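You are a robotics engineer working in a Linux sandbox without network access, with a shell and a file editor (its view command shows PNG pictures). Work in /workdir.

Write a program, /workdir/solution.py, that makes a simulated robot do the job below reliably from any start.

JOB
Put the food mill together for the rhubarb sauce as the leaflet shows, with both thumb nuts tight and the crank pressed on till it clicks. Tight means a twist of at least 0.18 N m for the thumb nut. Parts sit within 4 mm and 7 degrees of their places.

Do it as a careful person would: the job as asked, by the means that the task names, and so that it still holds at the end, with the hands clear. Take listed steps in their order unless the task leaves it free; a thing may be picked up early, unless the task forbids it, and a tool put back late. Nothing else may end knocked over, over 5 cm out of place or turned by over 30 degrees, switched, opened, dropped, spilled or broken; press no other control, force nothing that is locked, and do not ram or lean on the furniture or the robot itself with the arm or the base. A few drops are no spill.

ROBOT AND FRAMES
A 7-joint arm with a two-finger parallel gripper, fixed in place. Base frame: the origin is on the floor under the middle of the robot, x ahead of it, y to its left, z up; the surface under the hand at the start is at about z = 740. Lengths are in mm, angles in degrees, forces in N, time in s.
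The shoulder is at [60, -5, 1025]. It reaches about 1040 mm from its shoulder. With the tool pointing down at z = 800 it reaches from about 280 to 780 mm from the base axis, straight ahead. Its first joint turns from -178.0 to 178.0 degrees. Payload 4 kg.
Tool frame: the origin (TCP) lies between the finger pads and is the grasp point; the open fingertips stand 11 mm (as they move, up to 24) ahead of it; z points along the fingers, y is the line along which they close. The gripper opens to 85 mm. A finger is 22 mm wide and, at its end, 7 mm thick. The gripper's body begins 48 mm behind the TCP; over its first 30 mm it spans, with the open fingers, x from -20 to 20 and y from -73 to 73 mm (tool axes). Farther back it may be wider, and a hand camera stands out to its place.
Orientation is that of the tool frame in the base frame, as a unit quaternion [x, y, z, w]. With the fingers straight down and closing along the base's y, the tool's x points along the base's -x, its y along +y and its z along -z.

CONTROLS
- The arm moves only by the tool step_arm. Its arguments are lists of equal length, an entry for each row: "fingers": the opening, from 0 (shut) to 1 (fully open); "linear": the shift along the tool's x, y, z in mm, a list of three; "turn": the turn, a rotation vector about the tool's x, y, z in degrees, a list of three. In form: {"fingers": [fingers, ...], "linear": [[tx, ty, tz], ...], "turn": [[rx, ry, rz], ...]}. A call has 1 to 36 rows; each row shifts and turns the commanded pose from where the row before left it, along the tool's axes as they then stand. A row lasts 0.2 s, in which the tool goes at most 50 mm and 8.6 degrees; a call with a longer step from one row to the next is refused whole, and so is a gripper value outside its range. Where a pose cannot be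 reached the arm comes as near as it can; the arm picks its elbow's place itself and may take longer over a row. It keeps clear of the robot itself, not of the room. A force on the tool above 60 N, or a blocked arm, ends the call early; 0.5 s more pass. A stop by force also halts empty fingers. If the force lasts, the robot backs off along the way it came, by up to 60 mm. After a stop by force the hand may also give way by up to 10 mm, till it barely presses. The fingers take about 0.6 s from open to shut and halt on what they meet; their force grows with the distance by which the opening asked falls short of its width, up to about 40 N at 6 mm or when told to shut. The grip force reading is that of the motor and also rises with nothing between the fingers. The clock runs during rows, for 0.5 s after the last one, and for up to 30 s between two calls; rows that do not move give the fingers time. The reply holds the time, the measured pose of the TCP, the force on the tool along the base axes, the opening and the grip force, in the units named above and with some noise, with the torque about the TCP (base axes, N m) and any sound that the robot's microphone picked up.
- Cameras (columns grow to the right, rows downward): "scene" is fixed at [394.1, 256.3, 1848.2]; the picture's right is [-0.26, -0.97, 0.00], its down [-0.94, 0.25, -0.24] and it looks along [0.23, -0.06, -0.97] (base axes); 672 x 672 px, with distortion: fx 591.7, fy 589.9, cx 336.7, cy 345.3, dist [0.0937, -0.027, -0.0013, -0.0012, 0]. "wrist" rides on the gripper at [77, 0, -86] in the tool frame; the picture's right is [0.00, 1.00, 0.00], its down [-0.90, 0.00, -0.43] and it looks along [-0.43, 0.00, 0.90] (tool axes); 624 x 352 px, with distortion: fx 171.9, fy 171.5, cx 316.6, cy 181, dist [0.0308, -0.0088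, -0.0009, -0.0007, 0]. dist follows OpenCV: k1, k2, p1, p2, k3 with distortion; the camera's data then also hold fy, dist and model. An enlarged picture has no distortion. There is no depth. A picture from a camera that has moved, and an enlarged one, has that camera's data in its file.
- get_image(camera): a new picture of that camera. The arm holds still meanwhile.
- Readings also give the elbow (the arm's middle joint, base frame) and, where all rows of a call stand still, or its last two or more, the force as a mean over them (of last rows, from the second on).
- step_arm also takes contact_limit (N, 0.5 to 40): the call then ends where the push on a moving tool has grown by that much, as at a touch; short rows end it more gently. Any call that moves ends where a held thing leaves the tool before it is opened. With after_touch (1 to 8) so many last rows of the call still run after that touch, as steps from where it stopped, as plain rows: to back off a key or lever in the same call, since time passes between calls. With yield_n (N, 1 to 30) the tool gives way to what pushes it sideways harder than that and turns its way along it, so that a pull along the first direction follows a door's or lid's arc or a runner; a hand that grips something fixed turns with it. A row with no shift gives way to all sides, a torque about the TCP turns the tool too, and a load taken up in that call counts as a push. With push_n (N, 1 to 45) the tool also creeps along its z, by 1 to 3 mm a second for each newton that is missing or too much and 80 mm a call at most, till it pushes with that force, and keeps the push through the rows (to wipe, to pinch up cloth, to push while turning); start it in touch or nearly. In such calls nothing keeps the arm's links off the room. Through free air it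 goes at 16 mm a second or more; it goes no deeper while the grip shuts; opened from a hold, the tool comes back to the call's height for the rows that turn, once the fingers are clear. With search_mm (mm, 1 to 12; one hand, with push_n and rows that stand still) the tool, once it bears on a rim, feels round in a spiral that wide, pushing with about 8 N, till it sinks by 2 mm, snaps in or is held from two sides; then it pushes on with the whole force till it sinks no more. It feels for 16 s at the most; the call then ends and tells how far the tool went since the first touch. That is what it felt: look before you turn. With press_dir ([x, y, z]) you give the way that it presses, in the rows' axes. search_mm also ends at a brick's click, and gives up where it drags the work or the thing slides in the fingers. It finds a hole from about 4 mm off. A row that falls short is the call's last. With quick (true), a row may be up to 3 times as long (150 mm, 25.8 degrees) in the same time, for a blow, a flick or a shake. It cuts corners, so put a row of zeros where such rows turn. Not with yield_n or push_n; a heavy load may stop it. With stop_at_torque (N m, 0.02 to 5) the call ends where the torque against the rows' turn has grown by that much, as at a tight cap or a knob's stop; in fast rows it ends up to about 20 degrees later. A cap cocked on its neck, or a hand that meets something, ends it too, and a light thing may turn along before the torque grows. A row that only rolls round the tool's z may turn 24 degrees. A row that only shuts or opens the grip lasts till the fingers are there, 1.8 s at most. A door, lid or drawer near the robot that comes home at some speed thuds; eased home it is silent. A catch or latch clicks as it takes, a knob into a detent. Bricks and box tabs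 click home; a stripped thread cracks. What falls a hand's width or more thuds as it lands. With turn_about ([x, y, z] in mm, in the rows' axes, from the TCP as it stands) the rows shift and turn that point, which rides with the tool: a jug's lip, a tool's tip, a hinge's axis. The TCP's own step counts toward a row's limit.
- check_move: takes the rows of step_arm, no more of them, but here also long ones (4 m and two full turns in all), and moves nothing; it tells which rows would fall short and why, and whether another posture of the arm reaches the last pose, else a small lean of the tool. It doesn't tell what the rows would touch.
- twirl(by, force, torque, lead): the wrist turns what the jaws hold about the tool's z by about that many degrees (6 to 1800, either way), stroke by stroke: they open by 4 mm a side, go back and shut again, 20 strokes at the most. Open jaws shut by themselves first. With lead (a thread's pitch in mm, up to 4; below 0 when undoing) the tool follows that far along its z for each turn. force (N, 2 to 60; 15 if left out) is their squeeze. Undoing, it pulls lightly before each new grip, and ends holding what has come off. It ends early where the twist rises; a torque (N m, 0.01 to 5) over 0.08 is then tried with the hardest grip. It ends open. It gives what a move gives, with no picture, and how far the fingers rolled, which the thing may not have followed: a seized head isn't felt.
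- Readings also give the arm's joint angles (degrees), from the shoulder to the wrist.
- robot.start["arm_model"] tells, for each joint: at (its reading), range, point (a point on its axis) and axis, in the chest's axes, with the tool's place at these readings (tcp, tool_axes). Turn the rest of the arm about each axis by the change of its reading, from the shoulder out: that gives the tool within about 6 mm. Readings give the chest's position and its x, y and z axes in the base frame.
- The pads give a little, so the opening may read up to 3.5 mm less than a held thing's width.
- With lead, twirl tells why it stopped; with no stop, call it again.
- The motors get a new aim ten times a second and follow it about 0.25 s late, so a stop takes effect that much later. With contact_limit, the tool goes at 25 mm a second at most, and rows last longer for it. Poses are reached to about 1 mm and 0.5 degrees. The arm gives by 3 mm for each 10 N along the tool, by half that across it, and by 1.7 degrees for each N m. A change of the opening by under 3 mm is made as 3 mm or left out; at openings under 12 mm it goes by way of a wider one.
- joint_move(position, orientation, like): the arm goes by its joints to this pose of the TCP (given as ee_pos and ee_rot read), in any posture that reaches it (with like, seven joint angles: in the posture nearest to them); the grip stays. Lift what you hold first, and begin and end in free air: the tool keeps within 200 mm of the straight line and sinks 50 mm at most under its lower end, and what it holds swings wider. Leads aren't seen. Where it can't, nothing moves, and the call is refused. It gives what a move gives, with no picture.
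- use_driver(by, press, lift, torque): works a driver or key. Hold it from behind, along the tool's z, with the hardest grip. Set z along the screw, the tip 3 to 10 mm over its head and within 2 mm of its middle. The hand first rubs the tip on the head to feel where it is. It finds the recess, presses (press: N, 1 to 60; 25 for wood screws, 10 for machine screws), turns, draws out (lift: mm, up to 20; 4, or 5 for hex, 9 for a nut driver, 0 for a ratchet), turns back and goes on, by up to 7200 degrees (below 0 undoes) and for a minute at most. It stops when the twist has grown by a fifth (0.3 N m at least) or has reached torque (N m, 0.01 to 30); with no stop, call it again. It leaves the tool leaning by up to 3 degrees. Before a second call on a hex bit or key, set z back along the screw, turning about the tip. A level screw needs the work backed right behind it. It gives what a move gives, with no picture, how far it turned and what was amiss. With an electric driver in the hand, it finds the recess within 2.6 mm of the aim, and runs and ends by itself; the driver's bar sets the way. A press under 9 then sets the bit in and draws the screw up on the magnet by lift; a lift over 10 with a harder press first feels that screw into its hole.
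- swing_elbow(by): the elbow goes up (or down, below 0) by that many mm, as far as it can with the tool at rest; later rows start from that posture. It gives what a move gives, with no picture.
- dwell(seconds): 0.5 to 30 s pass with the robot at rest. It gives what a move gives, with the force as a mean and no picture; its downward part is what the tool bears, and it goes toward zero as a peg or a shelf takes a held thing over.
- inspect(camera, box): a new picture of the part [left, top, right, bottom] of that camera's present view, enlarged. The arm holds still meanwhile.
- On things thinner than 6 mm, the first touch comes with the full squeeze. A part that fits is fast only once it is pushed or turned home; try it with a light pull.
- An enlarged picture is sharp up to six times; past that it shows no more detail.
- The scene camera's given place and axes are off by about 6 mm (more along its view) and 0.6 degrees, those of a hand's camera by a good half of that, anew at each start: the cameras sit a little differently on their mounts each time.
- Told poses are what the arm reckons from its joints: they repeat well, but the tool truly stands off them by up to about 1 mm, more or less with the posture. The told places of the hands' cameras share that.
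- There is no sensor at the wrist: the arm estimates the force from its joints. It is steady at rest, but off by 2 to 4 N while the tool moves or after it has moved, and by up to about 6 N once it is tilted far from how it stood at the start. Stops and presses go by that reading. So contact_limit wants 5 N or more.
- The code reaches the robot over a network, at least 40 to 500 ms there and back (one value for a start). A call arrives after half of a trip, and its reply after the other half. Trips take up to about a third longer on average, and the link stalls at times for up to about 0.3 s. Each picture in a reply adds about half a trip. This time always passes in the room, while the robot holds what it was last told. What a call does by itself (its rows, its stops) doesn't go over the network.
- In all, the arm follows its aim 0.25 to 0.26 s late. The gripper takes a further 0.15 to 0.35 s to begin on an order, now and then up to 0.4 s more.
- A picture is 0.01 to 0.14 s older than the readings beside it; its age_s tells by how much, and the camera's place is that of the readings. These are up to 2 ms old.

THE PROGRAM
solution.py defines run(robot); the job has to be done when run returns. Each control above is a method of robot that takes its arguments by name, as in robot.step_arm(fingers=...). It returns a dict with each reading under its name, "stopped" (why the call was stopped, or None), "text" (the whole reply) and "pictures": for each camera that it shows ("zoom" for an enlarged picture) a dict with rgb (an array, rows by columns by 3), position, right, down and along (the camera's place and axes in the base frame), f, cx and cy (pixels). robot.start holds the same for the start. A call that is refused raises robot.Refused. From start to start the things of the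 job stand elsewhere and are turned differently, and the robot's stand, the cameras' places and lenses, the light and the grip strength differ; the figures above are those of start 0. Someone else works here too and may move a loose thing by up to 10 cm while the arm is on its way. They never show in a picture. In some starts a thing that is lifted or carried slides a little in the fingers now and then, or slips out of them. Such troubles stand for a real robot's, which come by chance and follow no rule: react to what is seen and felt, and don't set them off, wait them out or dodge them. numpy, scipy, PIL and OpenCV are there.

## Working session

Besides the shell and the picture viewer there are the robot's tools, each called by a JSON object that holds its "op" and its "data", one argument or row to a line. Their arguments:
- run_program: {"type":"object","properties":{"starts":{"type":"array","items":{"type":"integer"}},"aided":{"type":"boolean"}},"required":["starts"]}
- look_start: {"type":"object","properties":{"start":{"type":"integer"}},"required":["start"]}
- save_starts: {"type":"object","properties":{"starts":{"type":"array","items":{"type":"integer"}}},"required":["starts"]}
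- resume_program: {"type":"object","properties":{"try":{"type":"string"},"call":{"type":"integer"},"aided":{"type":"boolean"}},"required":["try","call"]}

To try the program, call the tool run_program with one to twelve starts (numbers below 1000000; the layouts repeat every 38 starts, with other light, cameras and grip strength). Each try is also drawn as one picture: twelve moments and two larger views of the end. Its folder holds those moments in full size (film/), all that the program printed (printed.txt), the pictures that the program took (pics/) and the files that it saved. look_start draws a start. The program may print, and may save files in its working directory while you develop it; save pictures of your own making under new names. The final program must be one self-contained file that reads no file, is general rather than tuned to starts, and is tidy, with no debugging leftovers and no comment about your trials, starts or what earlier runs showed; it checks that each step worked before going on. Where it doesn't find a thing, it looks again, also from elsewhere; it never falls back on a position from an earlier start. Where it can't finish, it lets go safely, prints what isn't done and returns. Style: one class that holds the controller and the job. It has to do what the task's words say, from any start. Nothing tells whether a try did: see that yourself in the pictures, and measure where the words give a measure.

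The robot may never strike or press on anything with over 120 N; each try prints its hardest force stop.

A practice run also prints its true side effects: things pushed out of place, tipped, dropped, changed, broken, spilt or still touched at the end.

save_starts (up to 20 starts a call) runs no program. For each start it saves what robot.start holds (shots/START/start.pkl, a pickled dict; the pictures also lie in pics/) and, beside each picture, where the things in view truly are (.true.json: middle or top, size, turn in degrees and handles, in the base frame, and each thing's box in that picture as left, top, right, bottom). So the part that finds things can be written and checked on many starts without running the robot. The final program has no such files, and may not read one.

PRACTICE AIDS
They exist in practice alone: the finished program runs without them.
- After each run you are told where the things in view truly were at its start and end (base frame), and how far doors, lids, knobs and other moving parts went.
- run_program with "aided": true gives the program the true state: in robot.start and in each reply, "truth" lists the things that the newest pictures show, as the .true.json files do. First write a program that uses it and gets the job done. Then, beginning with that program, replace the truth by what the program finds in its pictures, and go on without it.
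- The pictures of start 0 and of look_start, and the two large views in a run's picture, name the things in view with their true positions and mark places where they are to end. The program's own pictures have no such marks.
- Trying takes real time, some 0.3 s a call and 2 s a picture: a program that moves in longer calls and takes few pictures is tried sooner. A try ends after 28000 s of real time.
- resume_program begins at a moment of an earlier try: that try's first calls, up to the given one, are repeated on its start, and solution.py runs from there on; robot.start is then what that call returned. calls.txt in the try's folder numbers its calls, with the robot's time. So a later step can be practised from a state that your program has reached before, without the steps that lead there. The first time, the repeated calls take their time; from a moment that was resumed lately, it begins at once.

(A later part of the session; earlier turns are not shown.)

```bash
cd /workdir && cat src/c_parts.py src/e_grips.py
```

```text
# ---------------------------------------------------------------- the hand and the parts

SOCKETS = 70 * heading(np.array([90, 210, 330]))
STUDS = 74 * heading(np.array([0, 180]))
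HOLDERS = np.array([[x, -100, 8] for x in (-110, -60, -10)])
SIEVE_HOLES = np.concatenate([r * heading(np.linspace(0, 360, int(np.pi * r / 2), endpoint=False)) + 3 * Z
                              for r in range(13, 38, 4)])


def fingertip(opening):
    """How far the fingertips stand ahead of the TCP."""
    return np.sqrt(57.15 ** 2 - (opening / 2 - 5.4) ** 2) - 32.9


@functools.cache
def hand(opening):
    """The gripper, without the box of its camera, in the tool's frame."""
    def link(a, b, width, thickness, side):
        a, b = np.array([0, side * a[0], a[1]]), np.array([0, side * b[0], b[1]])
        return block([-width, -thickness, -4], [width, thickness, norm(b - a) + 5], frame(a, Y, b - a), False, 60)

    tip, y = fingertip(opening), opening / 2
    knuckle = (56 + 0.16 * y, -66 - 0.55 * y)
    pieces = [block([-11, s * y, tip - 38], [11, s * (y + 7), tip], edges=False, grain=60) for s in (-1, 1)]
    for s in (-1, 1):
        pieces += [link((y + 5, tip - 12), (y + 9, tip - 38), 8, 5, s),
                   link((y + 8, tip - 44), (y + 25, tip - 51), 14, 6.5, s),
                   link((12.7, -77), (y + 7.5, tip - 46), 19, 6, s),
                   link(knuckle, (y + 25, tip - 51), 14, 6.5, s), link((30, -84), knuckle, 10, 8, s)]
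    body = [([-20, -30, -80], [20, 30, -48]), ([-42, -44, -300], [42, 44, -70]),
            ([-60, -22, -132], [-38, 22, -85]), ([40, -47, -165], [85, 47, -133])]
    return union(*pieces, *[block(*corners, edges=False, grain=60) for corners in body])


CAMERA_BOX = block([40, -26, -122], [100, 26, -74], edges=False, grain=60)
WIDE_BERTH = lathe([(45, TABLE), (45, TABLE + 100), (0, TABLE + 100)], grain=10).cloud


def board(*extras):
    edges = [line([-140, s * 135, 8], [140, s * 135, 8]) for s in (-1, 1)]
    edges += [line([s * 155, -120, 8], [s * 155, 120, 8]) for s in (-1, 1)]
    return union(block([-155, -135, 4], [155, 135, 8], edges=False, grain=4.5), *edges, *extras)


def leaflet():
    face = pose(8 * Z, 30 * Y)
    rules = [[[0, y, 0], [0, y, 266]] for y in (-209, -202, -101, 0, 101, 202, 209)]
    rules += [[[0, -202, z], [0, 202, z]] for z in (0, 92.5, 180, 266, 297)]
    return union(block([1, -210, 0], [4, 210, 297], face, False, 9), *[line(*apply(face, ends)) for ends in rules])


def blade(start):
    angles, rise = start + np.linspace(0, 100, 9), np.linspace(3.7, 19.8, 9)[:, None] * Z
    outer, inner = 38 * heading(angles) + rise, 11 * heading(angles) + rise
    pieces = [line(p, q) for p, q in zip([inner[0], *outer], [*outer, inner[-1]])]
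    for p, q in zip(outer, outer[1:]):
        T = frame((p + q) / 2, q - p, np.cross((p + q) * [1, 1, 0], q - p))
        pieces.append(block([-27, -3, -2.8], [-0.5, 3, -1.5], T, edges=False))
    return union(*pieces)


def dot(size):
    return cv2.getStructuringElement(cv2.MORPH_ELLIPSE, (size, size))


def log_colours(rgb):
    return np.moveaxis(np.log(cv2.GaussianBlur(rgb, (0, 0), 0.8).astype(np.float32) + 6), 2, 0)


def goldness(rgb, gaps=15):
    """Brass against wood and board, with the gaps between a spring's coils closed."""
    r, g, b = log_colours(rgb)
    gold = np.clip(np.minimum(g - b - 0.15, 2.3 * g - 1.3 * r - b), 0.25, 0.6) - 0.25
    return 3 * cv2.morphologyEx(gold, cv2.MORPH_CLOSE, dot(gaps))


def kind(name, shape, period=0, tint=None, blur=0.7, proof=0.63):
    """period is the turn about z after which the part looks the same, 0 for a round one; proof is the share
    of its contour that has to lie within blur of an edge for the part to count as seen."""
    middle = (shape.cloud.min(0) + shape.cloud.max(0)) / 2 * (1 if name == "crank" else Z)
    return Record(name=name, shape=shape, period=period, tint=tint, blur=blur, proof=proof, middle=middle,
                  radius=np.linalg.norm(shape.cloud - middle, axis=1).max())


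STAND = kind("stand", union(
    lathe([(86, 0), (86, 9), (84.5, 10), (35.5, 10), (35.5, 14), (32.5, 13.5), (32.3, 10), (0, 10)], (1, 4, 5)),
    *[lathe([(11.8, 10), (11.8, 29.2), (9, 30), (7.2, 28.3), (7.2, 10)], (1, 3), at[:2]) for at in SOCKETS]), 120)
BOWL = kind("bowl", lathe([(0, 0), (29, 0), (29, 6.5), (46.3, 19), (52, 44.8), (50, 46), (48.1, 45), (42.8, 20),
                           (25, 4.6), (0, 4.6)], (1, 4, 6)))
LEG = kind("leg", lathe([(0, 0), (5.2, 0), (7, 1.8), (7, 83.2), (5.2, 85), (0, 85)], (1, 2, 3, 4)))
PAN = kind("pan", union(
    lathe([(37, 0), (46, 0), (46, 7.5), (45.3, 8.5), (64.8, 53), (63.3, 54), (42.5, 8), (42, 4), (37, 3.2), (37, 0)],
          (8,)),
    ring(64.3, 54, wire=1.4), ring(64.3, 54, wire=-1.4),
    *[lathe([(11.9, 0), (11.9, 15), (0, 15.8)], (1,), at[:2]) for at in SOCKETS],
    *[block([s * 64, -10.9, 49.3], [s * 84, 10.9, 57]) for s in (-1, 1)],
    *[lathe([(3, 57), (3, 70.8), (1.8, 72), (0, 72)], (2,), at[:2]) for at in STUDS]), 360)
DISC = kind("sieve disc", lathe([(0, 0), (41, 0), (41, 2.9), (6, 3), (6, 21.4), (4.4, 23), (0, 23)], (2, 4, 5)))
PADDLE = kind("paddle", union(
    lathe([(0, 0), (11, 0), (11, 27.4), (6, 28), (6, 89.4), (4.5, 91), (0, 91)], (1, 2, 3, 4, 5)),
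    blade(0), blade(180)), 180)
SPRING = kind("spring", union(lathe([(0, 0.6), (9, 0.6), (9, 21.4), (0, 21.4)]),
                              *[ring(7.8, z, wire=w) for z in (1.4, 20.6) for w in (-1.3, 1.3)]),
              tint=goldness, blur=1, proof=0.52)
BRIDGE = kind("bridge", union(block([-84, -11, 0], [84, 11, 6.8]),
                              ring(6.7, 6.8), *[ring(3.55, 6.8, at[:2]) for at in STUDS]), 180)
NUT = kind("thumb nut", lathe([(3.3, 15), (3.3, 0), (7.5, 0), (7.5, 5), (12.6, 5.3), (12.6, 14.5), (3.3, 15)],
                              (0, 1, 2, 4, 5)), blur=0.9, proof=0.7)
CRANK = kind("crank", union(
    lathe([(6.2, 12), (6.2, 1.5), (7.7, 0), (10.9, 0.3), (10.9, 17), (10, 18), (0, 18)], (1, 3, 4)),
    block([9, -6, 0], [51.6, 6, 4.5]),
    lathe([(5.8, 4.5), (7.6, 11.5), (10.8, 19.4), (10.7, 27.8), (9.4, 31.1), (5, 33), (0, 33)], (0, 4), (44, 0))), 360)
PARTS_BOARD = kind("parts board", board(
    *[lathe([(6, 8), (6, 19), (0, 20)], (1,), at) for at in ((-85, 70), (-105, -15))],
    *[block([100, y - 4, 8], [140, y + 4, 16], edges=False) for y in (-50, 50)]), 360, blur=1.5)
PAN_BOARD = kind("pan board", board(
    *[lathe([(11.6, 8), (11.6, 22), (8, 22)], (1,), at[:2]) for at in HOLDERS]), 360, blur=1.5)
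LEAFLET = kind("leaflet", leaflet(), 360, blur=2.5)

INVENTORY = [(PAN, 1), (BOWL, 1), (DISC, 1), (BRIDGE, 1), (PADDLE, 1), (LEG, 3), (CRANK, 1), (SPRING, 1), (NUT, 2)]


def step(kind, base, at, clear, entry, yaws=range(0, 360, 15)):
    """A part goes to the point at of the part base.  From clear above that it is free of the mill;
    at entry above it the close fit begins."""
    return Record(kind=kind, base=base, at=at, clear=clear, entry=entry, yaws=yaws)


STEPS = [step(BOWL, STAND, 12 * Z, 12, 3),
         *[step(LEG, STAND, at + 12 * Z, 18, 18) for at in SOCKETS],
         step(PAN, STAND, 85 * Z, 12, 12, (0, 120, 240)),
         step(DISC, PAN, 4 * Z, 50, 6),
         step(PADDLE, DISC, 3 * Z, 48, 20, (0, 180)),
         step(SPRING, PADDLE, 28 * Z, 63, 63),
         step(BRIDGE, PAN, 57 * Z, 41, 41, (0, 180)),
         *[step(NUT, PAN, at + 71 * Z, 4, 1) for at in STUDS],
         step(CRANK, PADDLE, 80 * Z, 11, 11, (0, 180))]
THREAD_PITCH, THREAD_TURNS = 1.0, 6
ACROSS_FLATS = 24.25  # the widest opening at which a thumb nut sits firm in the fingers
SEATED, TIGHT = 0.1, 0.3  # N m; the job asks for 0.18


# ---------------------------------------------------------------- how parts rest and how they are held

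def leanings(most, step):
    """Turns that spread the z axis evenly up to most from the upright."""
    return [spin(tilt, heading(a)) for tilt in np.arange(0, most + 1, step)
            for a in 360 * spread(360 * np.sin(np.radians(tilt)), step)]


def rest_turns(kind):
    """The ways in which a part may lie on the table, on a board or across a board's edge."""
    if kind is CRANK:
        return [spin(yaw) @ spin(pitch - 17 * (roll == 180), Y) @ spin(roll, X) for yaw in range(0, 360, 8)
                for pitch in (-10, 0, 10) for roll in (0, -20, 20, -60, 60, -80, 80, -100, 100, 180)]
    if kind is PADDLE:
        return [lean @ spin(yaw) for lean in leanings(36, 6) for yaw in range(0, 180, 12)]
    if kind is NUT:
        return leanings(180, 12)
    if kind is SPRING:
        return leanings(90, 10)
    if kind is LEG:
        return [pose()] + [spin(90, heading(a)) for a in range(0, 180, 4)]
    if kind is DISC:
        return leanings(16, 4)
    return [spin(yaw) for yaw in np.arange(0, kind.period or 1, 2)]


def all_turns(kind):
    """Every way in which a part may have come to lie after a fall."""
    return [lean @ spin(yaw) for lean in leanings(180, 14 if kind.period else 7)
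            for yaw in range(0, kind.period or 1, 18)]


def side_turns(kind):
    """Turns that lay a part on its side with its top toward -x.  An upside-down crank is only tipped
    that way, with room for a finger under it, and rolls the rest."""
    if kind is CRANK:
        return [pose(room * Z, -90 * s * Z) @ spin(s * roll, X)
                for room, roll in ((0, 80), (13, 130)) for s in (1, -1)]
    return [spin(-90, Y) @ spin(roll) for roll in (90, 270)] if kind.radius < 45 else []


def like_poses(kind, T):
    """T and, for a part whose two ends are alike, T turned over."""
    over = T @ pose(kind.middle, 180 * X) @ pose(-kind.middle)
    return [T, over] if kind.name in ("leg", "spring", "bridge") else [T]


def resting(kind, spot, turn):
    """The pose in which the part, so turned, has its middle over the spot and its foot at the turn's height."""
    T = turn @ pose(-kind.middle)
    return shifted(T, spot + (turn[2, 3] - apply(T, kind.shape.cloud)[:, 2].min()) * Z)


def grip(at, width, azimuth, pitch, bite, cost=0.0, wall=0.0, aside=0.0):
    """A hold on the point at of a part, the fingertips going bite beyond it.  The fingers close across
    azimuth; the tool is pitched about that line and, on a sloping wall, laid along it.  Moving the pads
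    aside lets a leaning hand bite deeper."""
    G = spin(azimuth) @ spin(180 + wall, X) @ spin(pitch, Y) @ pose([aside, 0, bite - fingertip(width)])
    return Record(G=shifted(G, at), width=width, pitch=pitch, bite=bite, cost=cost + 0.5 * abs(pitch))


def rim_grips(radius, z, wall, width, bite, bearings):
    return [grip(radius * heading(a) + z * Z, width, a - side * 90, pitch, bite, abs(pitch), -side * wall)
            for a in bearings for side in (1, -1) for pitch in (0, -10, 10, -20, 20)]


def stem_grips(at, width, bites, most_pitch, azimuths=range(0, 360, 10)):
    return [grip(at, width, a, pitch, bite, 6 * rank) for a in azimuths
            for pitch in range(-most_pitch, most_pitch + 1, 5) for rank, bite in enumerate(bites)]


def fitting_grips(kind):
    """The holds with which a part can go into the mill."""
    if kind is BOWL:
        return rim_grips(48.1, 36, 12.2, 4, 11, range(0, 360, 10))
    if kind is PAN:
        return rim_grips(59.3, 43.5, 24, 3, 14, [a for a in range(0, 360, 5) if 30 <= a % 180 <= 150])
    if kind is BRIDGE:
        return stem_grips(3.4 * Z, 22, (7, 5, 1.8), 25, (0, 180))
    if kind is CRANK:
        return stem_grips(10 * Z, 22, (7, 4), 25, [a + b for a in (0, 180) for b in (0, -20, 20, -40, 40)])
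    height, width, bites, pitch = {"leg": (72, 14, (12, 6), 50), "sieve disc": (14, 12, (9, 7, 5), 25),
                                   "paddle": (78, 12, (12,), 30), "spring": (13, 18, (8, 5), 25),
                                   "thumb nut": (10, 25, (6, 4, 2), 40)}[kind.name]
    return stem_grips(height * Z, width, bites, pitch)


def righting_grips(kind):
    """The holds with which a part can be stood up, or laid where it is easier to take."""
    if kind is CRANK:
        return [grip([44, 0, 24], 21.5, a, pitch, bite, (9 - bite) ** 2 + abs(aside), aside=aside)
                for a in range(0, 360, 10) for pitch in range(-180, 180, 5)
                for bite in (9, 7, 5, 3) for aside in (0, -4, 4)]
    if kind is NUT:
        by_corner = [grip(10 * Z, 25, a, side * pitch, 0, 20, aside=-side * aside) for a in range(0, 360, 10)
                     for side in (1, -1) for pitch, aside in ((125, 7), (130, 6.4), (135, 5.8), (140, 5.2))]
        return stem_grips(10 * Z, 25, (5, 3, 1), 150) + by_corner
    sizes = {"spring": (14, 18, (6, 3, 0), 90), "leg": (65, 14, (5, 2, -1), 90), "paddle": (60, 12, (8, 4), 130)}
    if kind.name not in sizes:
        return fitting_grips(kind)
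    height, width, bites, pitch = sizes[kind.name]
    return stem_grips(height * Z, width, bites, pitch)


def twists_of(kind):
    """The angles through which the hand must be able to turn a part once it is in place."""
    return (0, 30, 60, 90) if kind is NUT else (0,)


def lean_cost(T):
    return np.degrees(np.arccos(np.clip(-T[2, 2], -1, 1))) ** 2 / 60
```

```bash
cd /workdir && cat src/a_head.py src/b_shape.py
```

```text
"""Puts the food mill together.  Lengths are in mm, angles in degrees, poses are 4 x 4 matrices."""
import functools
import itertools
from types import SimpleNamespace as Record

import cv2
import numpy as np
from numpy.lib.stride_tricks import sliding_window_view
from scipy.optimize import least_squares
from scipy.spatial import cKDTree
from scipy.spatial.transform import Rotation

X, Y, Z = np.eye(3)
TABLE, BOARD = 740.0, 748.0


# ---------------------------------------------------------------- poses

def unit(v):
    return v / np.maximum(np.linalg.norm(v, axis=-1, keepdims=True), 1e-12)


def norm(v):
    return float(np.linalg.norm(v))


def pose(at=(0, 0, 0), turn=(0, 0, 0)):
    """The pose with this origin and this rotation vector."""
    T = np.eye(4)
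    T[:3, :3] = cv2.Rodrigues(np.radians(np.asarray(turn, float)))[0]
    T[:3, 3] = at
    return T


def spin(angle, axis=Z):
    return pose(turn=angle * axis)


def frame(at, y, z):
    """The pose with this z axis whose y axis is nearest to y."""
    z = unit(np.asarray(z, float))
    x = unit(np.cross(y, z))
    T = pose(at)
    T[:3, :3] = np.c_[x, np.cross(z, x), z]
    return T


def inv(T):
    out = np.eye(4)
    out[:3, :3] = T[:3, :3].T
    out[:3, 3] = -T[:3, 3] @ T[:3, :3]
    return out


def apply(T, points):
    return np.asarray(points, float) @ T[:3, :3].T + T[:3, 3]


def shifted(T, by):
    out = T.copy()
    out[:3, 3] += by
    return out


def rotvec(T):
    return Rotation.from_matrix(T[:3, :3]).as_rotvec(degrees=True)


def angle_between(a, b):
    return float(np.degrees(np.arccos(np.clip(unit(a) @ unit(b), -1, 1))))


def tilt_of(T):
    return angle_between(T[:3, 2], Z)


def bearing(v):
    return float(np.degrees(np.arctan2(v[1], v[0])))


def heading(angle):
    a = np.radians(angle)
    return np.stack([np.cos(a), np.sin(a), 0 * a], -1)


def wrap(angle, period=360):
    return (angle + period / 2) % period - period / 2


def with_axis(T, axis):
    """T turned about its origin by the least angle that lays its z along axis."""
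    out = pose(turn=unit(np.cross(T[:3, 2], axis)) * angle_between(T[:3, 2], axis)) @ T
    out[:3, 3] = T[:3, 3]
    return out


def levelled(T, z):
    """T stood upright at the height z."""
    return pose([*T[:2, 3], z], bearing(T[:3, 0]) * Z)


def between(A, B, s):
    T = A @ pose(turn=s * rotvec(inv(A) @ B))
    T[:3, 3] = A[:3, 3] + s * (B[:3, 3] - A[:3, 3])
    return T


# ---------------------------------------------------------------- the arm

SHOULDER = np.array([60.0, 0.0, 1025.0])
UPPER_ARM, FOREARM, HAND_LENGTH = 420.8, 314.4, 309.5
FULL_REACH = 729.0


def tool_at(q):
    """The tool's pose at these joint angles, for an arm without sideways offsets."""
    return (pose(SHOULDER, q[0] * Z) @ spin(q[1], Y) @ pose(UPPER_ARM * Z, -q[2] * Z) @ spin(q[3], Y)
            @ pose(FOREARM * Z, -q[4] * Z) @ spin(q[5], Y) @ pose(HAND_LENGTH * Z, (180 - q[6]) * Z))


def wrist_of(T):
    return T[:3, 3] - HAND_LENGTH * T[:3, 2]


def posture(T):
    """Joint angles with the elbow up that reach T well inside the joints' ranges, or None."""
    span = wrist_of(T) - SHOULDER
    d = norm(span)
    if not 275 < d < FULL_REACH or norm(span[:2]) < 190:
        return None
    u = span / d
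    side = unit(np.cross(Z, u))
    along = (UPPER_ARM ** 2 - FOREARM ** 2 + d * d) / (2 * d)
    for swivel in np.radians([0, 22, -22]):
        out = np.cos(swivel) * np.cross(u, side) + np.sin(swivel) * side
        upper = along * u + np.sqrt(UPPER_ARM ** 2 - along ** 2) * out
        sign = 1 if upper[:2] @ u[:2] > 0 else -1
        q1, q2 = bearing(sign * upper), sign * angle_between(upper, Z)
        A = spin(q1) @ spin(q2, Y)
        fore = (span - upper) @ A[:3, :3]
        q3, q4 = -bearing(fore), angle_between(fore, Z)
        A = inv(A @ spin(-q3) @ spin(q4, Y)) @ T
        q5, q6 = -bearing(A[:3, 2]), tilt_of(A)
        q7 = wrap(180 - bearing((inv(spin(-q5) @ spin(q6, Y)) @ A)[:3, 0]))
        if abs(q5) < 140 and 16 < q6 < 112 and abs(q7) < 165:
            return np.array([q1, q2, q3, q4, q5, q6, q7])
    return None


# ---------------------------------------------------------------- solids

def solid(cones=(), boxes=(), edges=(), cloud=(), skin=()):
    """cones and boxes hide what is behind them; edges are points with their tangents and, on a wire,
    its signed radius; cloud samples the surface; skin is points of round walls (axis x, y, radius, z, slope)."""
    return Record(cones=np.reshape(cones, (-1, 6)), boxes=np.reshape(boxes, (-1, 3, 4)),
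                  edges=np.reshape(edges, (-1, 7)), cloud=np.reshape(cloud, (-1, 3)),
                  skin=np.reshape(skin, (-1, 5)))


def union(*solids):
    return solid(**{key: np.concatenate([vars(s)[key] for s in solids]) for key in vars(solids[0])})


def spread(length, step):
    n = max(1, int(round(length / step)))
    return (np.arange(n) + 0.5) / n


def ring(r, z, at=(0, 0), wire=0):
    a = 360 * spread(2 * np.pi * r, 1.2 + r / 25)
    return solid(edges=np.c_[r * heading(a) + [*at, z], heading(a + 90), 0 * a + wire])


def line(p, q):
    p, q = np.array(p, float), np.array(q, float)
    s = spread(norm(q - p), 1.3 + norm(q - p) / 90)[:, None]
    return solid(edges=np.c_[p + s * (q - p), 0 * s + unit(q - p), 0 * s])


def lathe(profile, rings=(), at=(0, 0), grain=3.5):
    """A solid of revolution; its (radius, z) profile runs up the outside; rings are its sharp corners."""
    pieces = [ring(*profile[i], at) for i in rings]
    for (r0, z0), (r1, z1) in zip(profile, profile[1:]):
        length = np.hypot(r1 - r0, z1 - z0)
        pieces.append(solid(cones=[*at, r0, z0, r1, z1]))
        if z1 > z0:
            pieces.append(solid(skin=[[*at, r0 + s * (r1 - r0), z0 + s * (z1 - z0), (r1 - r0) / (z1 - z0)]
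                                      for s in spread(length, 1.3 + length / 40)]))
        for s in np.linspace(0, 1, int(length / grain) + 1, endpoint=False):
            r = r0 + s * (r1 - r0)
            pieces.append(solid(cloud=r * heading(360 * spread(2 * np.pi * r, grain)) + [*at, z0 + s * (z1 - z0)]))
    return union(*pieces)


def block(low, high, T=np.eye(4), edges=True, grain=3.5):
    low, high = np.minimum(low, high), np.maximum(low, high)
    T, half = T @ pose((low + high) / 2), (high - low) / 2
    grid = np.stack(np.meshgrid(*[np.linspace(-1, 1, int(2 * h / grain) + 2) for h in half]), -1).reshape(-1, 3)
    pieces = [solid(boxes=inv(T)[:3] / half[:, None], cloud=apply(T, grid[np.abs(grid).max(1) == 1] * half))]
    for axis, a, b in itertools.product(range(3 if edges else 0), (-1, 1), (-1, 1)):
        pieces.append(line(*apply(T, [np.roll([end, a, b], axis) * half for end in (-1, 1)])))
    return union(*pieces)


def hidden(shape, points, eye):
    """Which of the points the shape hides from the eye, all in the shape's frame."""
    ray, near, far = unit(eye - points), 0.9, np.linalg.norm(eye - points, axis=1, keepdims=True)
    out = np.zeros(len(points), bool)
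    with np.errstate(all="ignore"):
        if len(shape.cones):
            cx, cy, r0, z0, r1, z1 = shape.cones.T
            px, py, pz = points[:, :1] - cx, points[:, 1:2] - cy, points[:, 2:] - z0
            dx, dy, dz = ray[:, :1], ray[:, 1:2], ray[:, 2:]
            rise = np.where(z1 == z0, 0.01, z1 - z0)
            k = (r1 - r0) / rise
            r = r0 + k * pz
            a, b = dx * dx + dy * dy - (k * dz) ** 2, px * dx + py * dy - r * k * dz
            root = np.sqrt(b * b - a * (px * px + py * py - r * r))
            for t in ((root - b) / a, (-root - b) / a):
                out |= ((t > near) & (t < far) & (np.abs((pz + t * dz) / rise - 0.5) <= 0.5)).any(1)
        if len(shape.boxes):
            p = np.einsum("bij,nj->inb", shape.boxes[..., :3], points) + shape.boxes[..., 3].T[:, None]
            d = np.einsum("bij,nj->inb", shape.boxes[..., :3], ray)
            enter, leave = (-p / d - 1 / np.abs(d)).max(0), (-p / d + 1 / np.abs(d)).min(0)
            out |= ((leave > enter + 0.3) & (leave > near) & (enter < far)).any(1)
    return out


def contours(shape, T, eye, others=()):
    """Points and tangents of the edges and the outline that the eye sees, in the shape's frame."""
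    e = apply(inv(T), eye)
    cx, cy, r, z, k = shape.skin.T
    cos = (r + k * (e[2] - z)) / np.maximum(np.hypot(e[0] - cx, e[1] - cy), 1e-6)
    points, tangents, wire = np.split(shape.edges, [3, 6], axis=1)
    found = [np.c_[points + wire * unit(np.cross(tangents, e - points)), tangents]]
    for side in (-1, 1):
        out = heading(np.degrees(np.arctan2(e[1] - cy, e[0] - cx) + side * np.arccos(np.clip(cos, -1, 1))))
        rim = np.c_[np.c_[cx, cy, z] + (r[:, None] + 0.03) * out, unit(k[:, None] * out + Z)]
        found.append(rim[np.abs(cos) < 0.97])
    found = np.concatenate(found)
    foreshortening = np.linalg.norm(np.cross(found[:, 3:], unit(e - found[:, :3])), axis=1)
    found = found[foreshortening > 0.9 * (np.arange(len(found)) * 0.618 % 1) + 0.05]
    found = found[~hidden(shape, found[:, :3], e)]
    for other, place in others:
        found = found[~hidden(other, apply(inv(place) @ T, found[:, :3]), apply(inv(place), eye))]
    return found[:, :3], found[:, 3:]


def box_gap(boxes, points):
    """The least distance from the boxes to the points; below 0 if a point is inside."""
    if not len(points):
        return np.inf
    boxes = boxes.astype(points.dtype)
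    half = 1 / np.linalg.norm(boxes[..., :3], axis=2, keepdims=True)
    out = (np.abs(boxes[..., :3] @ points.T + boxes[..., 3:]) - 1) * half
    return float((np.sqrt(np.square(np.maximum(out, 0)).sum(1)) + np.minimum(out.max(1), 0)).min())
```

```bash
cd /workdir && cat src/d_vision.py src/f_find.py
```

```text
# ---------------------------------------------------------------- fitting shapes to pictures

def project(view, points):
    p = apply(inv(view.T), points)
    return view.f * p[..., :2] / np.maximum(p[..., 2:], 1.0) + view.centre


def rays(view, pixels):
    xy = (np.asarray(pixels, float) - view.centre) / view.f
    return unit(np.concatenate([xy, np.ones_like(xy[..., :1])], -1)) @ view.T[:3, :3].T


def on_level(view, pixels, z):
    ray = rays(view, pixels)
    return view.T[:3, 3] + ray * (z - view.T[2, 3]) / np.minimum(ray[..., 2:], -1e-3)


def in_picture(view, pixels, margin=3):
    return ((pixels >= margin) & (pixels < np.array(view.rgb.shape[1::-1]) - margin - 1)).all(-1)


def pixel_size(view, point):
    return max(apply(inv(view.T), point)[2], 20.0) / view.f


def sample(image, pixels):
    return cv2.remap(image, pixels.astype(np.float32), None, cv2.INTER_LINEAR)


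def edge_field(rgb, tint=None, blur=0.8):
    """For each pixel the edge's strength times the cosine and the sine of twice its direction."""
    layers = tint(rgb) if tint else np.log(rgb.astype(np.float32) + 25)
    layers = cv2.GaussianBlur(layers, (0, 0), blur)
    gx, gy = (np.atleast_3d(cv2.Scharr(layers, -1, *d, scale=1 / 32)) for d in ((1, 0), (0, 1)))
    field = np.dstack([(gx * gx - gy * gy).sum(2), (2 * gx * gy).sum(2)])
    return field / np.sqrt(np.linalg.norm(field, axis=2, keepdims=True) + 1e-12)


def edge_response(field, twice):
    """The strength of the edges that run in the direction whose double angle is given."""
    size = np.hypot(field[..., 0], field[..., 1]) + 1e-9
    agreement = np.maximum((field[..., 0] * np.cos(twice) + field[..., 1] * np.sin(twice)) / size, 0)
    return size * agreement ** 3


def outline_in(view, shape, T, others=()):
    """The shape's visible contour: its points, their pixels and the normals in the picture."""
    points, tangents = contours(shape, T, view.T[:3, 3], others)
    pixels = project(view, apply(T, points))
    along = unit(project(view, apply(T, points + 0.1 * tangents)) - pixels)
    return points, pixels, along[:, ::-1] * [1, -1]


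def match_edges(view, kind, T, reach):
    """Pairs the contour with edges up to reach away: points, normals of the edges' planes of sight,
    and for each point how well an edge right at it bears it out."""
    points, pixels, normals = outline_in(view, kind.shape, T, view.others)
    keep = in_picture(view, pixels)
    points, pixels, normals = points[keep], pixels[keep], normals[keep]
    if len(points) < 6:
        return np.zeros((0, 3)), np.zeros((0, 3)), np.zeros(0), np.zeros(0)
    if kind.tint not in view.fields:
        view.fields[kind.tint] = edge_field(view.rgb, kind.tint)
    span = max(reach / pixel_size(view, apply(T, points.mean(0))), 1.6)
    step = 0.5 if span < 6 else 1.0
    offsets = np.arange(-np.ceil(span + 1), np.ceil(span + 1) + 0.01, step)
    along = normals[:, ::-1] * [1, -1]
    across = pixels[:, None] + offsets[:, None] * normals[:, None]
    field = sum(sample(view.fields[kind.tint], across + s * along[:, None]) for s in (-1.5, 0, 1.5)) / 3
    strength = edge_response(field, 2 * np.arctan2(normals[:, 1:], normals[:, :1]))
    left, middle, right = strength[:, :-2], strength[:, 1:-1], strength[:, 2:]
    peak = (middle >= left) & (middle > right)
    merit = peak * middle / (middle + 0.08) * np.exp(-1.5 * (offsets[1:-1] / span) ** 2)
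    best = np.arange(len(points)), merit.argmax(1)
    bend = np.minimum(left[best] - 2 * middle[best] + right[best], -1e-6)
    offset = offsets[1:-1][best[1]] + step * np.clip((left[best] - right[best]) / (2 * bend), -0.5, 0.5)
    weight = peak[best] * middle[best] ** 2 / (middle[best] ** 2 + 0.022 ** 2)
    hit = pixels + offset[:, None] * normals
    planes = unit(np.cross(rays(view, hit), rays(view, hit + along)))
    return points, planes, weight, weight * np.exp(-(offset / span) ** 4)


def fit(kind, T, views, slack=(20,) * 6, reaches=(3, 2, 1.2, 0.8), prior=None, axes=None):
    """Moves the pose T till the shape's contour lies on the views' edges.  slack tells how far it
    may stray from prior, along and about the frame axes.  Gives the pose and the share that fits."""
    prior = T if prior is None else prior
    axes = pose(apply(prior, kind.middle)) if axes is None else axes
    stiffness = 1 / np.square(np.r_[slack, np.repeat([v.doubt for v in views], 3)])
    state = np.zeros(len(stiffness))
    D = inv(axes) @ T @ inv(prior) @ axes
    state[:6] = np.r_[D[:3, 3], rotvec(D)]
    shifts = state[6:].reshape(-1, 3)
    for reach in reaches:
        pairs = [match_edges(v, kind, shifted(T, s), reach) for v, s in zip(views, shifts)]
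        for width in (reach, 0.6 * reach, 0.4 * reach, 0.4 * reach):
            A, b = np.diag(stiffness), -stiffness * state
            for i, (points, planes, weight, _) in enumerate(pairs):
                points = apply(T, points)
                error = ((points + shifts[i] - views[i].T[:3, 3]) * planes).sum(1)
                J = np.zeros((len(points), len(state)))
                J[:, :3] = planes @ axes[:3, :3]
                J[:, 3:6] = np.radians(np.cross(points - apply(axes, state[:3]), planes) @ axes[:3, :3])
                J[:, 6 + 3 * i:9 + 3 * i] = planes
                w = weight / (1 + (error / width) ** 2) ** 2 / 0.4 ** 2
                A += J.T @ (J * w[:, None])
                b -= J.T @ (w * error)
            state += np.linalg.solve(A, b)
            T = axes @ pose(state[:3], state[3:6]) @ inv(axes) @ prior
    support = np.concatenate([match_edges(v, kind, shifted(T, s), kind.blur)[3] for v, s in zip(views, shifts)])
    return T, float(support.sum() / max(len(support), 25))


def best_fit(fits):
    return max(fits, key=lambda pair: pair[1])


def distinct(kind, fits, count, apart=(3, 10)):
    """The best of the (pose, share) pairs, leaving out those that repeat a better one."""
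    kept = []
    for T, share in sorted(fits, key=lambda pair: -pair[1]):
        if len(kept) < count and all(max(np.divide(mismatch(kind, T, other), apart)) > 1 for other, _ in kept):
            kept.append((T, share))
    return kept


def mismatch(kind, A, B):
    """The distance and the angle between two poses of a part, its symmetry allowed for."""
    D = inv(B) @ A
    tilt = min(tilt_of(D), 180 - tilt_of(D)) if kind is LEG or kind is SPRING else tilt_of(D)
    twist = wrap(bearing(with_axis(D, Z)[:3, 0]), kind.period) if kind.period else 0
    return norm(apply(D, kind.middle) - kind.middle), float(np.hypot(tilt, twist))


def shrunk(view, image, scale):
    """A smaller copy of the view with this image, and maps of its edges in twelve directions."""
    image = cv2.resize(image, None, fx=scale, fy=scale, interpolation=cv2.INTER_AREA)
    field = edge_field(image, np.float32 if image.ndim == 2 else None)
    maps = (edge_response(field, np.float32(np.pi * k / 6)) for k in range(12))
    maps = [cv2.GaussianBlur(cv2.dilate(np.uint8(255 * m / (m + 0.05)), np.ones((3, 3))), (0, 0), 0.9) for m in maps]
    return Record(T=view.T, f=view.f * scale, centre=(view.centre + 0.5) * scale - 0.5, rgb=image, maps=np.array(maps))


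def stencil(view, kind, T, count):
    """Up to count points of the contour: where they are, their pixels and the edge map that each belongs in."""
    points, pixels, normals = (a[::len(a) // count + 1] for a in outline_in(view, kind.shape, T))
    return apply(T, points), pixels, np.round(np.arctan2(normals[:, 1], normals[:, 0]) * 12 / np.pi).astype(int) % 12


def slide(kind, view, poses, n):
    """Slides the contour in each pose by up to n pixels over the edge maps; gives the best (pose, score) of each."""
    windows = sliding_window_view(np.pad(view.maps, ((0, 0), (n, n), (n, n))), (2 * n + 1,) * 2, (1, 2))
    trials = []
    for T in poses:
        _, pixels, bins = stencil(view, kind, T, 160)
        keep = in_picture(view, pixels, 0)
        u, v = np.round(pixels[keep]).astype(int).T
        score = windows[bins[keep], v, u].sum(0, dtype=np.uint16)
        row, column = np.unravel_index(score.argmax(), score.shape)
        point = apply(T, kind.middle)
        middle = on_level(view, project(view, point) + [column - n, row - n], point[2])
        trials.append((shifted(T, middle - point), score.max() / 255 / (len(pixels) + 8)))
    return trials


def recognise(kind, view, point, turns, window):
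    """Tries the part in each of the turns within window of the point; gives the best (pose, share) pairs."""
    grain = 0.35 + kind.radius / 110
    small = shrunk(view, kind.tint(view.rgb) if kind.tint else view.rgb, pixel_size(view, point) / grain)
    trials = slide(kind, small, [shifted(turn @ pose(-kind.middle), point) for turn in turns], int(window / grain))
    slack = (5, 5, 2) + ((8, 8, 8) if max(map(tilt_of, turns)) > 1 else (0.3, 0.3, 8))
    best = sorted(trials, key=lambda pair: -pair[1])[:80]
    return distinct(kind, [fit(kind, T, [view], slack) for T, _ in distinct(kind, best, 10)], 5)


def sight_disc(view, point, window):
    """The (pose, share) of the sieve disc in the view of a camera whose own place is not yet well known."""
    ray = unit(point - view.T[:3, 3])
    guesses = [T for depth in (-11, 0, 11)
               for T, _ in recognise(DISC, view, point + depth * ray, rest_turns(DISC), window)[:2]]
    return best_fit(fit(DISC, T, [view], (10, 10, 10, 8, 8, 1), (5, 3, 2, 1.2, 0.8)) for T in guesses)


def sieve_holes(view, T):
    """The pixels of the sieve's holes in a view, and where they lie on the disc if its pose is T."""
    per_mm = 1 / pixel_size(view, T[:3, 3])
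    grey = np.log(view.rgb.astype(np.float32).mean(2) + 15)
    depth = cv2.morphologyEx(grey, cv2.MORPH_BLACKHAT, np.ones((int(3.6 * per_mm) | 1,) * 2))
    dark = depth > np.maximum(0.25, 0.55 * cv2.dilate(depth, np.ones((int(3 * per_mm) | 1,) * 2)))
    _, _, stats, pixels = cv2.connectedComponentsWithStats(dark.astype(np.uint8))
    local = Record(T=inv(T) @ view.T, f=view.f, centre=view.centre)
    area = stats[:, 4] / (np.pi * (1.2 * per_mm) ** 2 * unit(local.T[:3, 3])[2])
    places = on_level(local, pixels, 3)[:, :2]
    keep = (area > 0.4) & (area < 1.5) & (np.linalg.norm(places, axis=1) < 40)
    return pixels[keep], places[keep]


def calibrate(views, T):
    """A correction for each camera's mount, from views of the sieve disc near T and the pose that each shows."""
    sightings, T = [], with_axis(T, np.median([P[:3, 2] for _, P in views], axis=0))
    for view, P in sorted(views, key=lambda pair: -len(sieve_holes(*pair)[0])):
        P = fit(DISC, pose(P[:3, 3], rotvec(T)), [view], (5, 5, 10, 1, 1, 0.01))[0]
        pixels, places = sieve_holes(view, P)
        if len(places) < 100:
            continue
        trials = [places - shift for shift in itertools.product(np.arange(-3, 3.1, 0.25), repeat=2)]
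        places = max(trials, key=lambda p: np.cos((np.linalg.norm(p, axis=1) - 13) * np.pi / 2).sum())
        tree = cKDTree(places)
        yaws = np.arange(0, 360, 0.5) if not sightings else sightings[0].yaw + np.arange(-3, 3, 0.25)
        yaw = max(yaws, key=lambda a: np.exp(-tree.query(apply(spin(a), SIEVE_HOLES)[:, :2])[0] ** 2).sum())
        holes = expected = apply(spin(yaw), SIEVE_HOLES)[:, :2]
        for limit in (1.5, 1.0, 0.5, 0.3):
            miss, index = tree.query(expected)
            near = miss < limit
            if near.sum() < 0.7 * len(places):
                break
            expected = cv2.perspectiveTransform(holes[None], cv2.findHomography(holes[near], places[index[near]])[0])[0]
        else:
            sightings.append(Record(view=view, yaw=yaw, holes=SIEVE_HOLES[near], pixels=pixels[index[near]]))
    if sum(s.view.camera == "wrist" for s in sightings) < 4:
        return None

    def unpack(x):
        disc, wrist, scene = (pose(*part) for part in x[:18].reshape(3, 2, 3))
        return T @ spin(sightings[0].yaw) @ disc, {"wrist": wrist, "scene": scene}

    def underside(x):
        return apply(unpack(x)[0], DISC.shape.cloud)[:, 2].min()

    def errors(x, *levels):
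        disc, mounts = unpack(x)
        out = [x[6:18] / np.repeat([4, 0.4, 7, 0.6], 3), x[18:] / 0.25, (underside(x) - np.array(levels)) / 0.5]
        for s, shift in zip(sightings, x[18:].reshape(-1, 3)):
            eye = Record(T=s.view.T @ mounts[s.view.camera], f=s.view.f, centre=s.view.centre)
            out.append(((project(eye, apply(disc, s.holes) + shift) - s.pixels) / 0.4).ravel())
        return np.concatenate(out)

    rough = least_squares(errors, np.zeros(18 + 3 * len(sightings))).x
    result = least_squares(errors, rough, args=[level for level in (TABLE, BOARD) if abs(underside(rough) - level) < 3.5])
    return unpack(result.x)[1] if np.abs(result.x[18:]).max() < 1.2 and result.fun.std() < 2 else None


# ---------------------------------------------------------------- finding things on the table

WORK_AREA = np.array([[240, -480, BOARD], [1080, 750, BOARD]])
TABLE_MIDDLE, TABLE_REACH = np.array([190, 250, 0]), np.array([405, 600, 50])  # from the parts board


def reproject(tiles, T, points, grain):
    """The tiles of one camera, joined as a camera in the same place with the pose T would see the points,
    at grain mm a pixel."""
    view = Record(**vars(tiles[0]) | dict(T=T, f=apply(inv(T), points)[:, 2].mean() / grain, centre=0, fields={}))
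    pixels = project(view, points)
    view.centre, size = -pixels.min(0), np.ptp(pixels, axis=0).astype(int)
    view.rgb = np.zeros((size[1], size[0], 3), np.uint8)
    for tile in tiles:
        A, B = (np.array([[v.f, 0, v.centre[0]], [0, v.f, v.centre[1]], Z]) @ v.T[:3, :3].T for v in (view, tile))
        cv2.warpPerspective(tile.rgb, A @ np.linalg.inv(B), size, view.rgb, borderMode=cv2.BORDER_TRANSPARENT)
    return view


def plan_view(tiles):
    """The work area as from straight above, at 1.2 mm a pixel; open marks what is not yet accounted for."""
    view = reproject(tiles, frame(tiles[0].T[:3, 3], -X, -Z), WORK_AREA, 0.6)
    plan = shrunk(view, view.rgb, 0.5)
    unseen = cv2.erode(np.uint8(plan.rgb.max(2) == 0), dot(5))
    plan.open = 1 - cv2.dilate(unseen, dot(17))
    return plan


def close_view(tiles, point, radius):
    eye = tiles[0].T
    T = frame(eye[:3, 3], eye[:3, 1], point - eye[:3, 3])
    diagonal = radius * (T[:3, 0] + T[:3, 1])
    return reproject(tiles, T, [point - diagonal, point + diagonal], 0.3 + radius / 800)


def sweep(kind, plan, turns, level, size):
    """Tries the thing in these turns all over the plan; gives the best (pose, score) in each square of that size."""
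    steps, limit = np.arange(-size / 2, size / 2, 2.0), np.array(plan.rgb.shape[1::-1])[:, None] - 1
    maps = np.int16((plan.maps - 0.6 * plan.maps.mean(0, dtype=np.float32)) * plan.open)
    low, high = np.sort(on_level(plan, [[0, 0], limit[:, 0]], level), axis=0)[:, :2]
    trials = []
    for x, y in itertools.product(*[np.arange(a + size / 2, b + size / 2, size) for a, b in zip(low, high)]):
        for turn in turns:
            T = shifted(turn, [x, y, level])
            points, pixels, bins = stencil(plan, kind, T, 90)
            moves = (plan.f / (plan.T[2, 3] - points[:, 2]))[:, None, None] * steps
            index = np.clip(np.round(pixels[..., None] - moves), 0, limit).astype(int)
            score = sum(maps[k, v, u[-1]:u[0] + 1][:, u - u[-1]] for k, (u, v) in zip(bins, index))
            row, column = np.unravel_index(score.argmax(), score.shape)
            trials.append((shifted(T, [steps[row], steps[column], 0]), score.max() / (len(bins) + 8)))
    return trials


def blobs(kind, plan, count):
    """Where the plan has patches that look most like this small part, and how much so, up to 1."""
    r, g, b = colours = log_colours(plan.rgb)
    if kind is SPRING:
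        likeness = goldness(plan.rgb, 7)
    elif kind is NUT:
        ground = log_colours(cv2.medianBlur(plan.rgb, 61))
        duller = np.clip(ground.std(0) - colours.std(0), 0, 0.1) * 10
        darker = np.clip((ground - colours).mean(0), -0.1, 0.7)
        likeness = cv2.morphologyEx(np.maximum(duller * (darker + 0.3), darker - 0.3), cv2.MORPH_CLOSE, dot(5))
        likeness = cv2.morphologyEx(cv2.morphologyEx(likeness * plan.open, cv2.MORPH_OPEN, dot(7)),
                                    cv2.MORPH_TOPHAT, dot(35))
    else:
        likeness = np.clip(np.minimum(r - g, r - 2 * g + b) - 0.35, 0, 0.3) / 0.3
    likeness, found = cv2.GaussianBlur(likeness * plan.open, (0, 0), 20 if kind is PADDLE else 5), []
    while len(found) < count and likeness.max() > 0.03:
        _, value, _, pixel = cv2.minMaxLoc(likeness)
        found.append((on_level(plan, pixel, BOARD + 9), value))
        cv2.circle(likeness, pixel, int(kind.radius * 0.7) + 8, 0, -1)
    return found


def leads(kind, plan, count, boards):
    """Where to look closer for things of this kind: (middle, turns to try, leeway, merit) each."""
    if kind.name in ("paddle", "crank", "spring", "thumb nut"):
        for point, likeness in blobs(kind, plan, 2 * count + 1):
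            yield point + (kind is PADDLE) * 33 * Z, rest_turns(kind), 6 + kind.radius / 2, min(likeness, 0.4)
        return
    for pan_board in boards if kind is LEG else ():
        for holder in HOLDERS:
            yield apply(pan_board.T, holder + LEG.middle), [pose()], 10, 0.1
    yaws = {"leaflet": range(-30, 31, 2), "parts board": range(-14, 15, 2), "bridge": range(0, 180, 4)}.get(kind.name)
    level = TABLE if kind.radius > 150 or kind is STAND else BOARD + 7 * (kind is BRIDGE)
    searches = [sweep(kind, plan, [spin(yaw) for yaw in yaws or [0]], level, 50 if kind is LEG else 310)]
    if kind is LEG:
        searches.append(sweep(kind, plan, [spin(yaw) @ spin(90, Y) for yaw in range(0, 180, 6)], BOARD + 3, 310))
    for trials in searches:
        for T, _ in distinct(kind, trials, count + 2, (25, 360)):
            turns = [spin(a) @ pose(turn=rotvec(T)) for a in range(-3, 4)]
            yield apply(T, kind.middle), turns if yaws or kind is LEG else rest_turns(kind), 10, 0


def candidates(kind, tiles, plan, count, boards):
    """Things in the pictures that may be of this kind."""
    found = []
    for point, turns, window, merit in leads(kind, plan, count, boards):
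        view = close_view(tiles, point, kind.radius + window + 8)
        T, share = recognise(kind, view, point, turns, window)[0]
        rivals = [mismatch(kind, T, other.T)[0] < 12 + kind.radius / 3 for other in found]
        if share > 0.4 and all(other.merit < share + merit for other in itertools.compress(found, rivals)):
            found = [other for other, rival in zip(found, rivals) if not rival]
            found.append(Record(kind=kind, T=T, merit=share + merit, sure=share > 0.68, views=[view], fitted=False))
        if sum(thing.sure for thing in found) >= count and kind is not NUT:
            break
    return found


def strike_out(plan, points, radius):
    for pixel in np.round(project(plan, points)).astype(int).tolist():
        cv2.circle(plan.open, pixel, radius, 0, -1)
```

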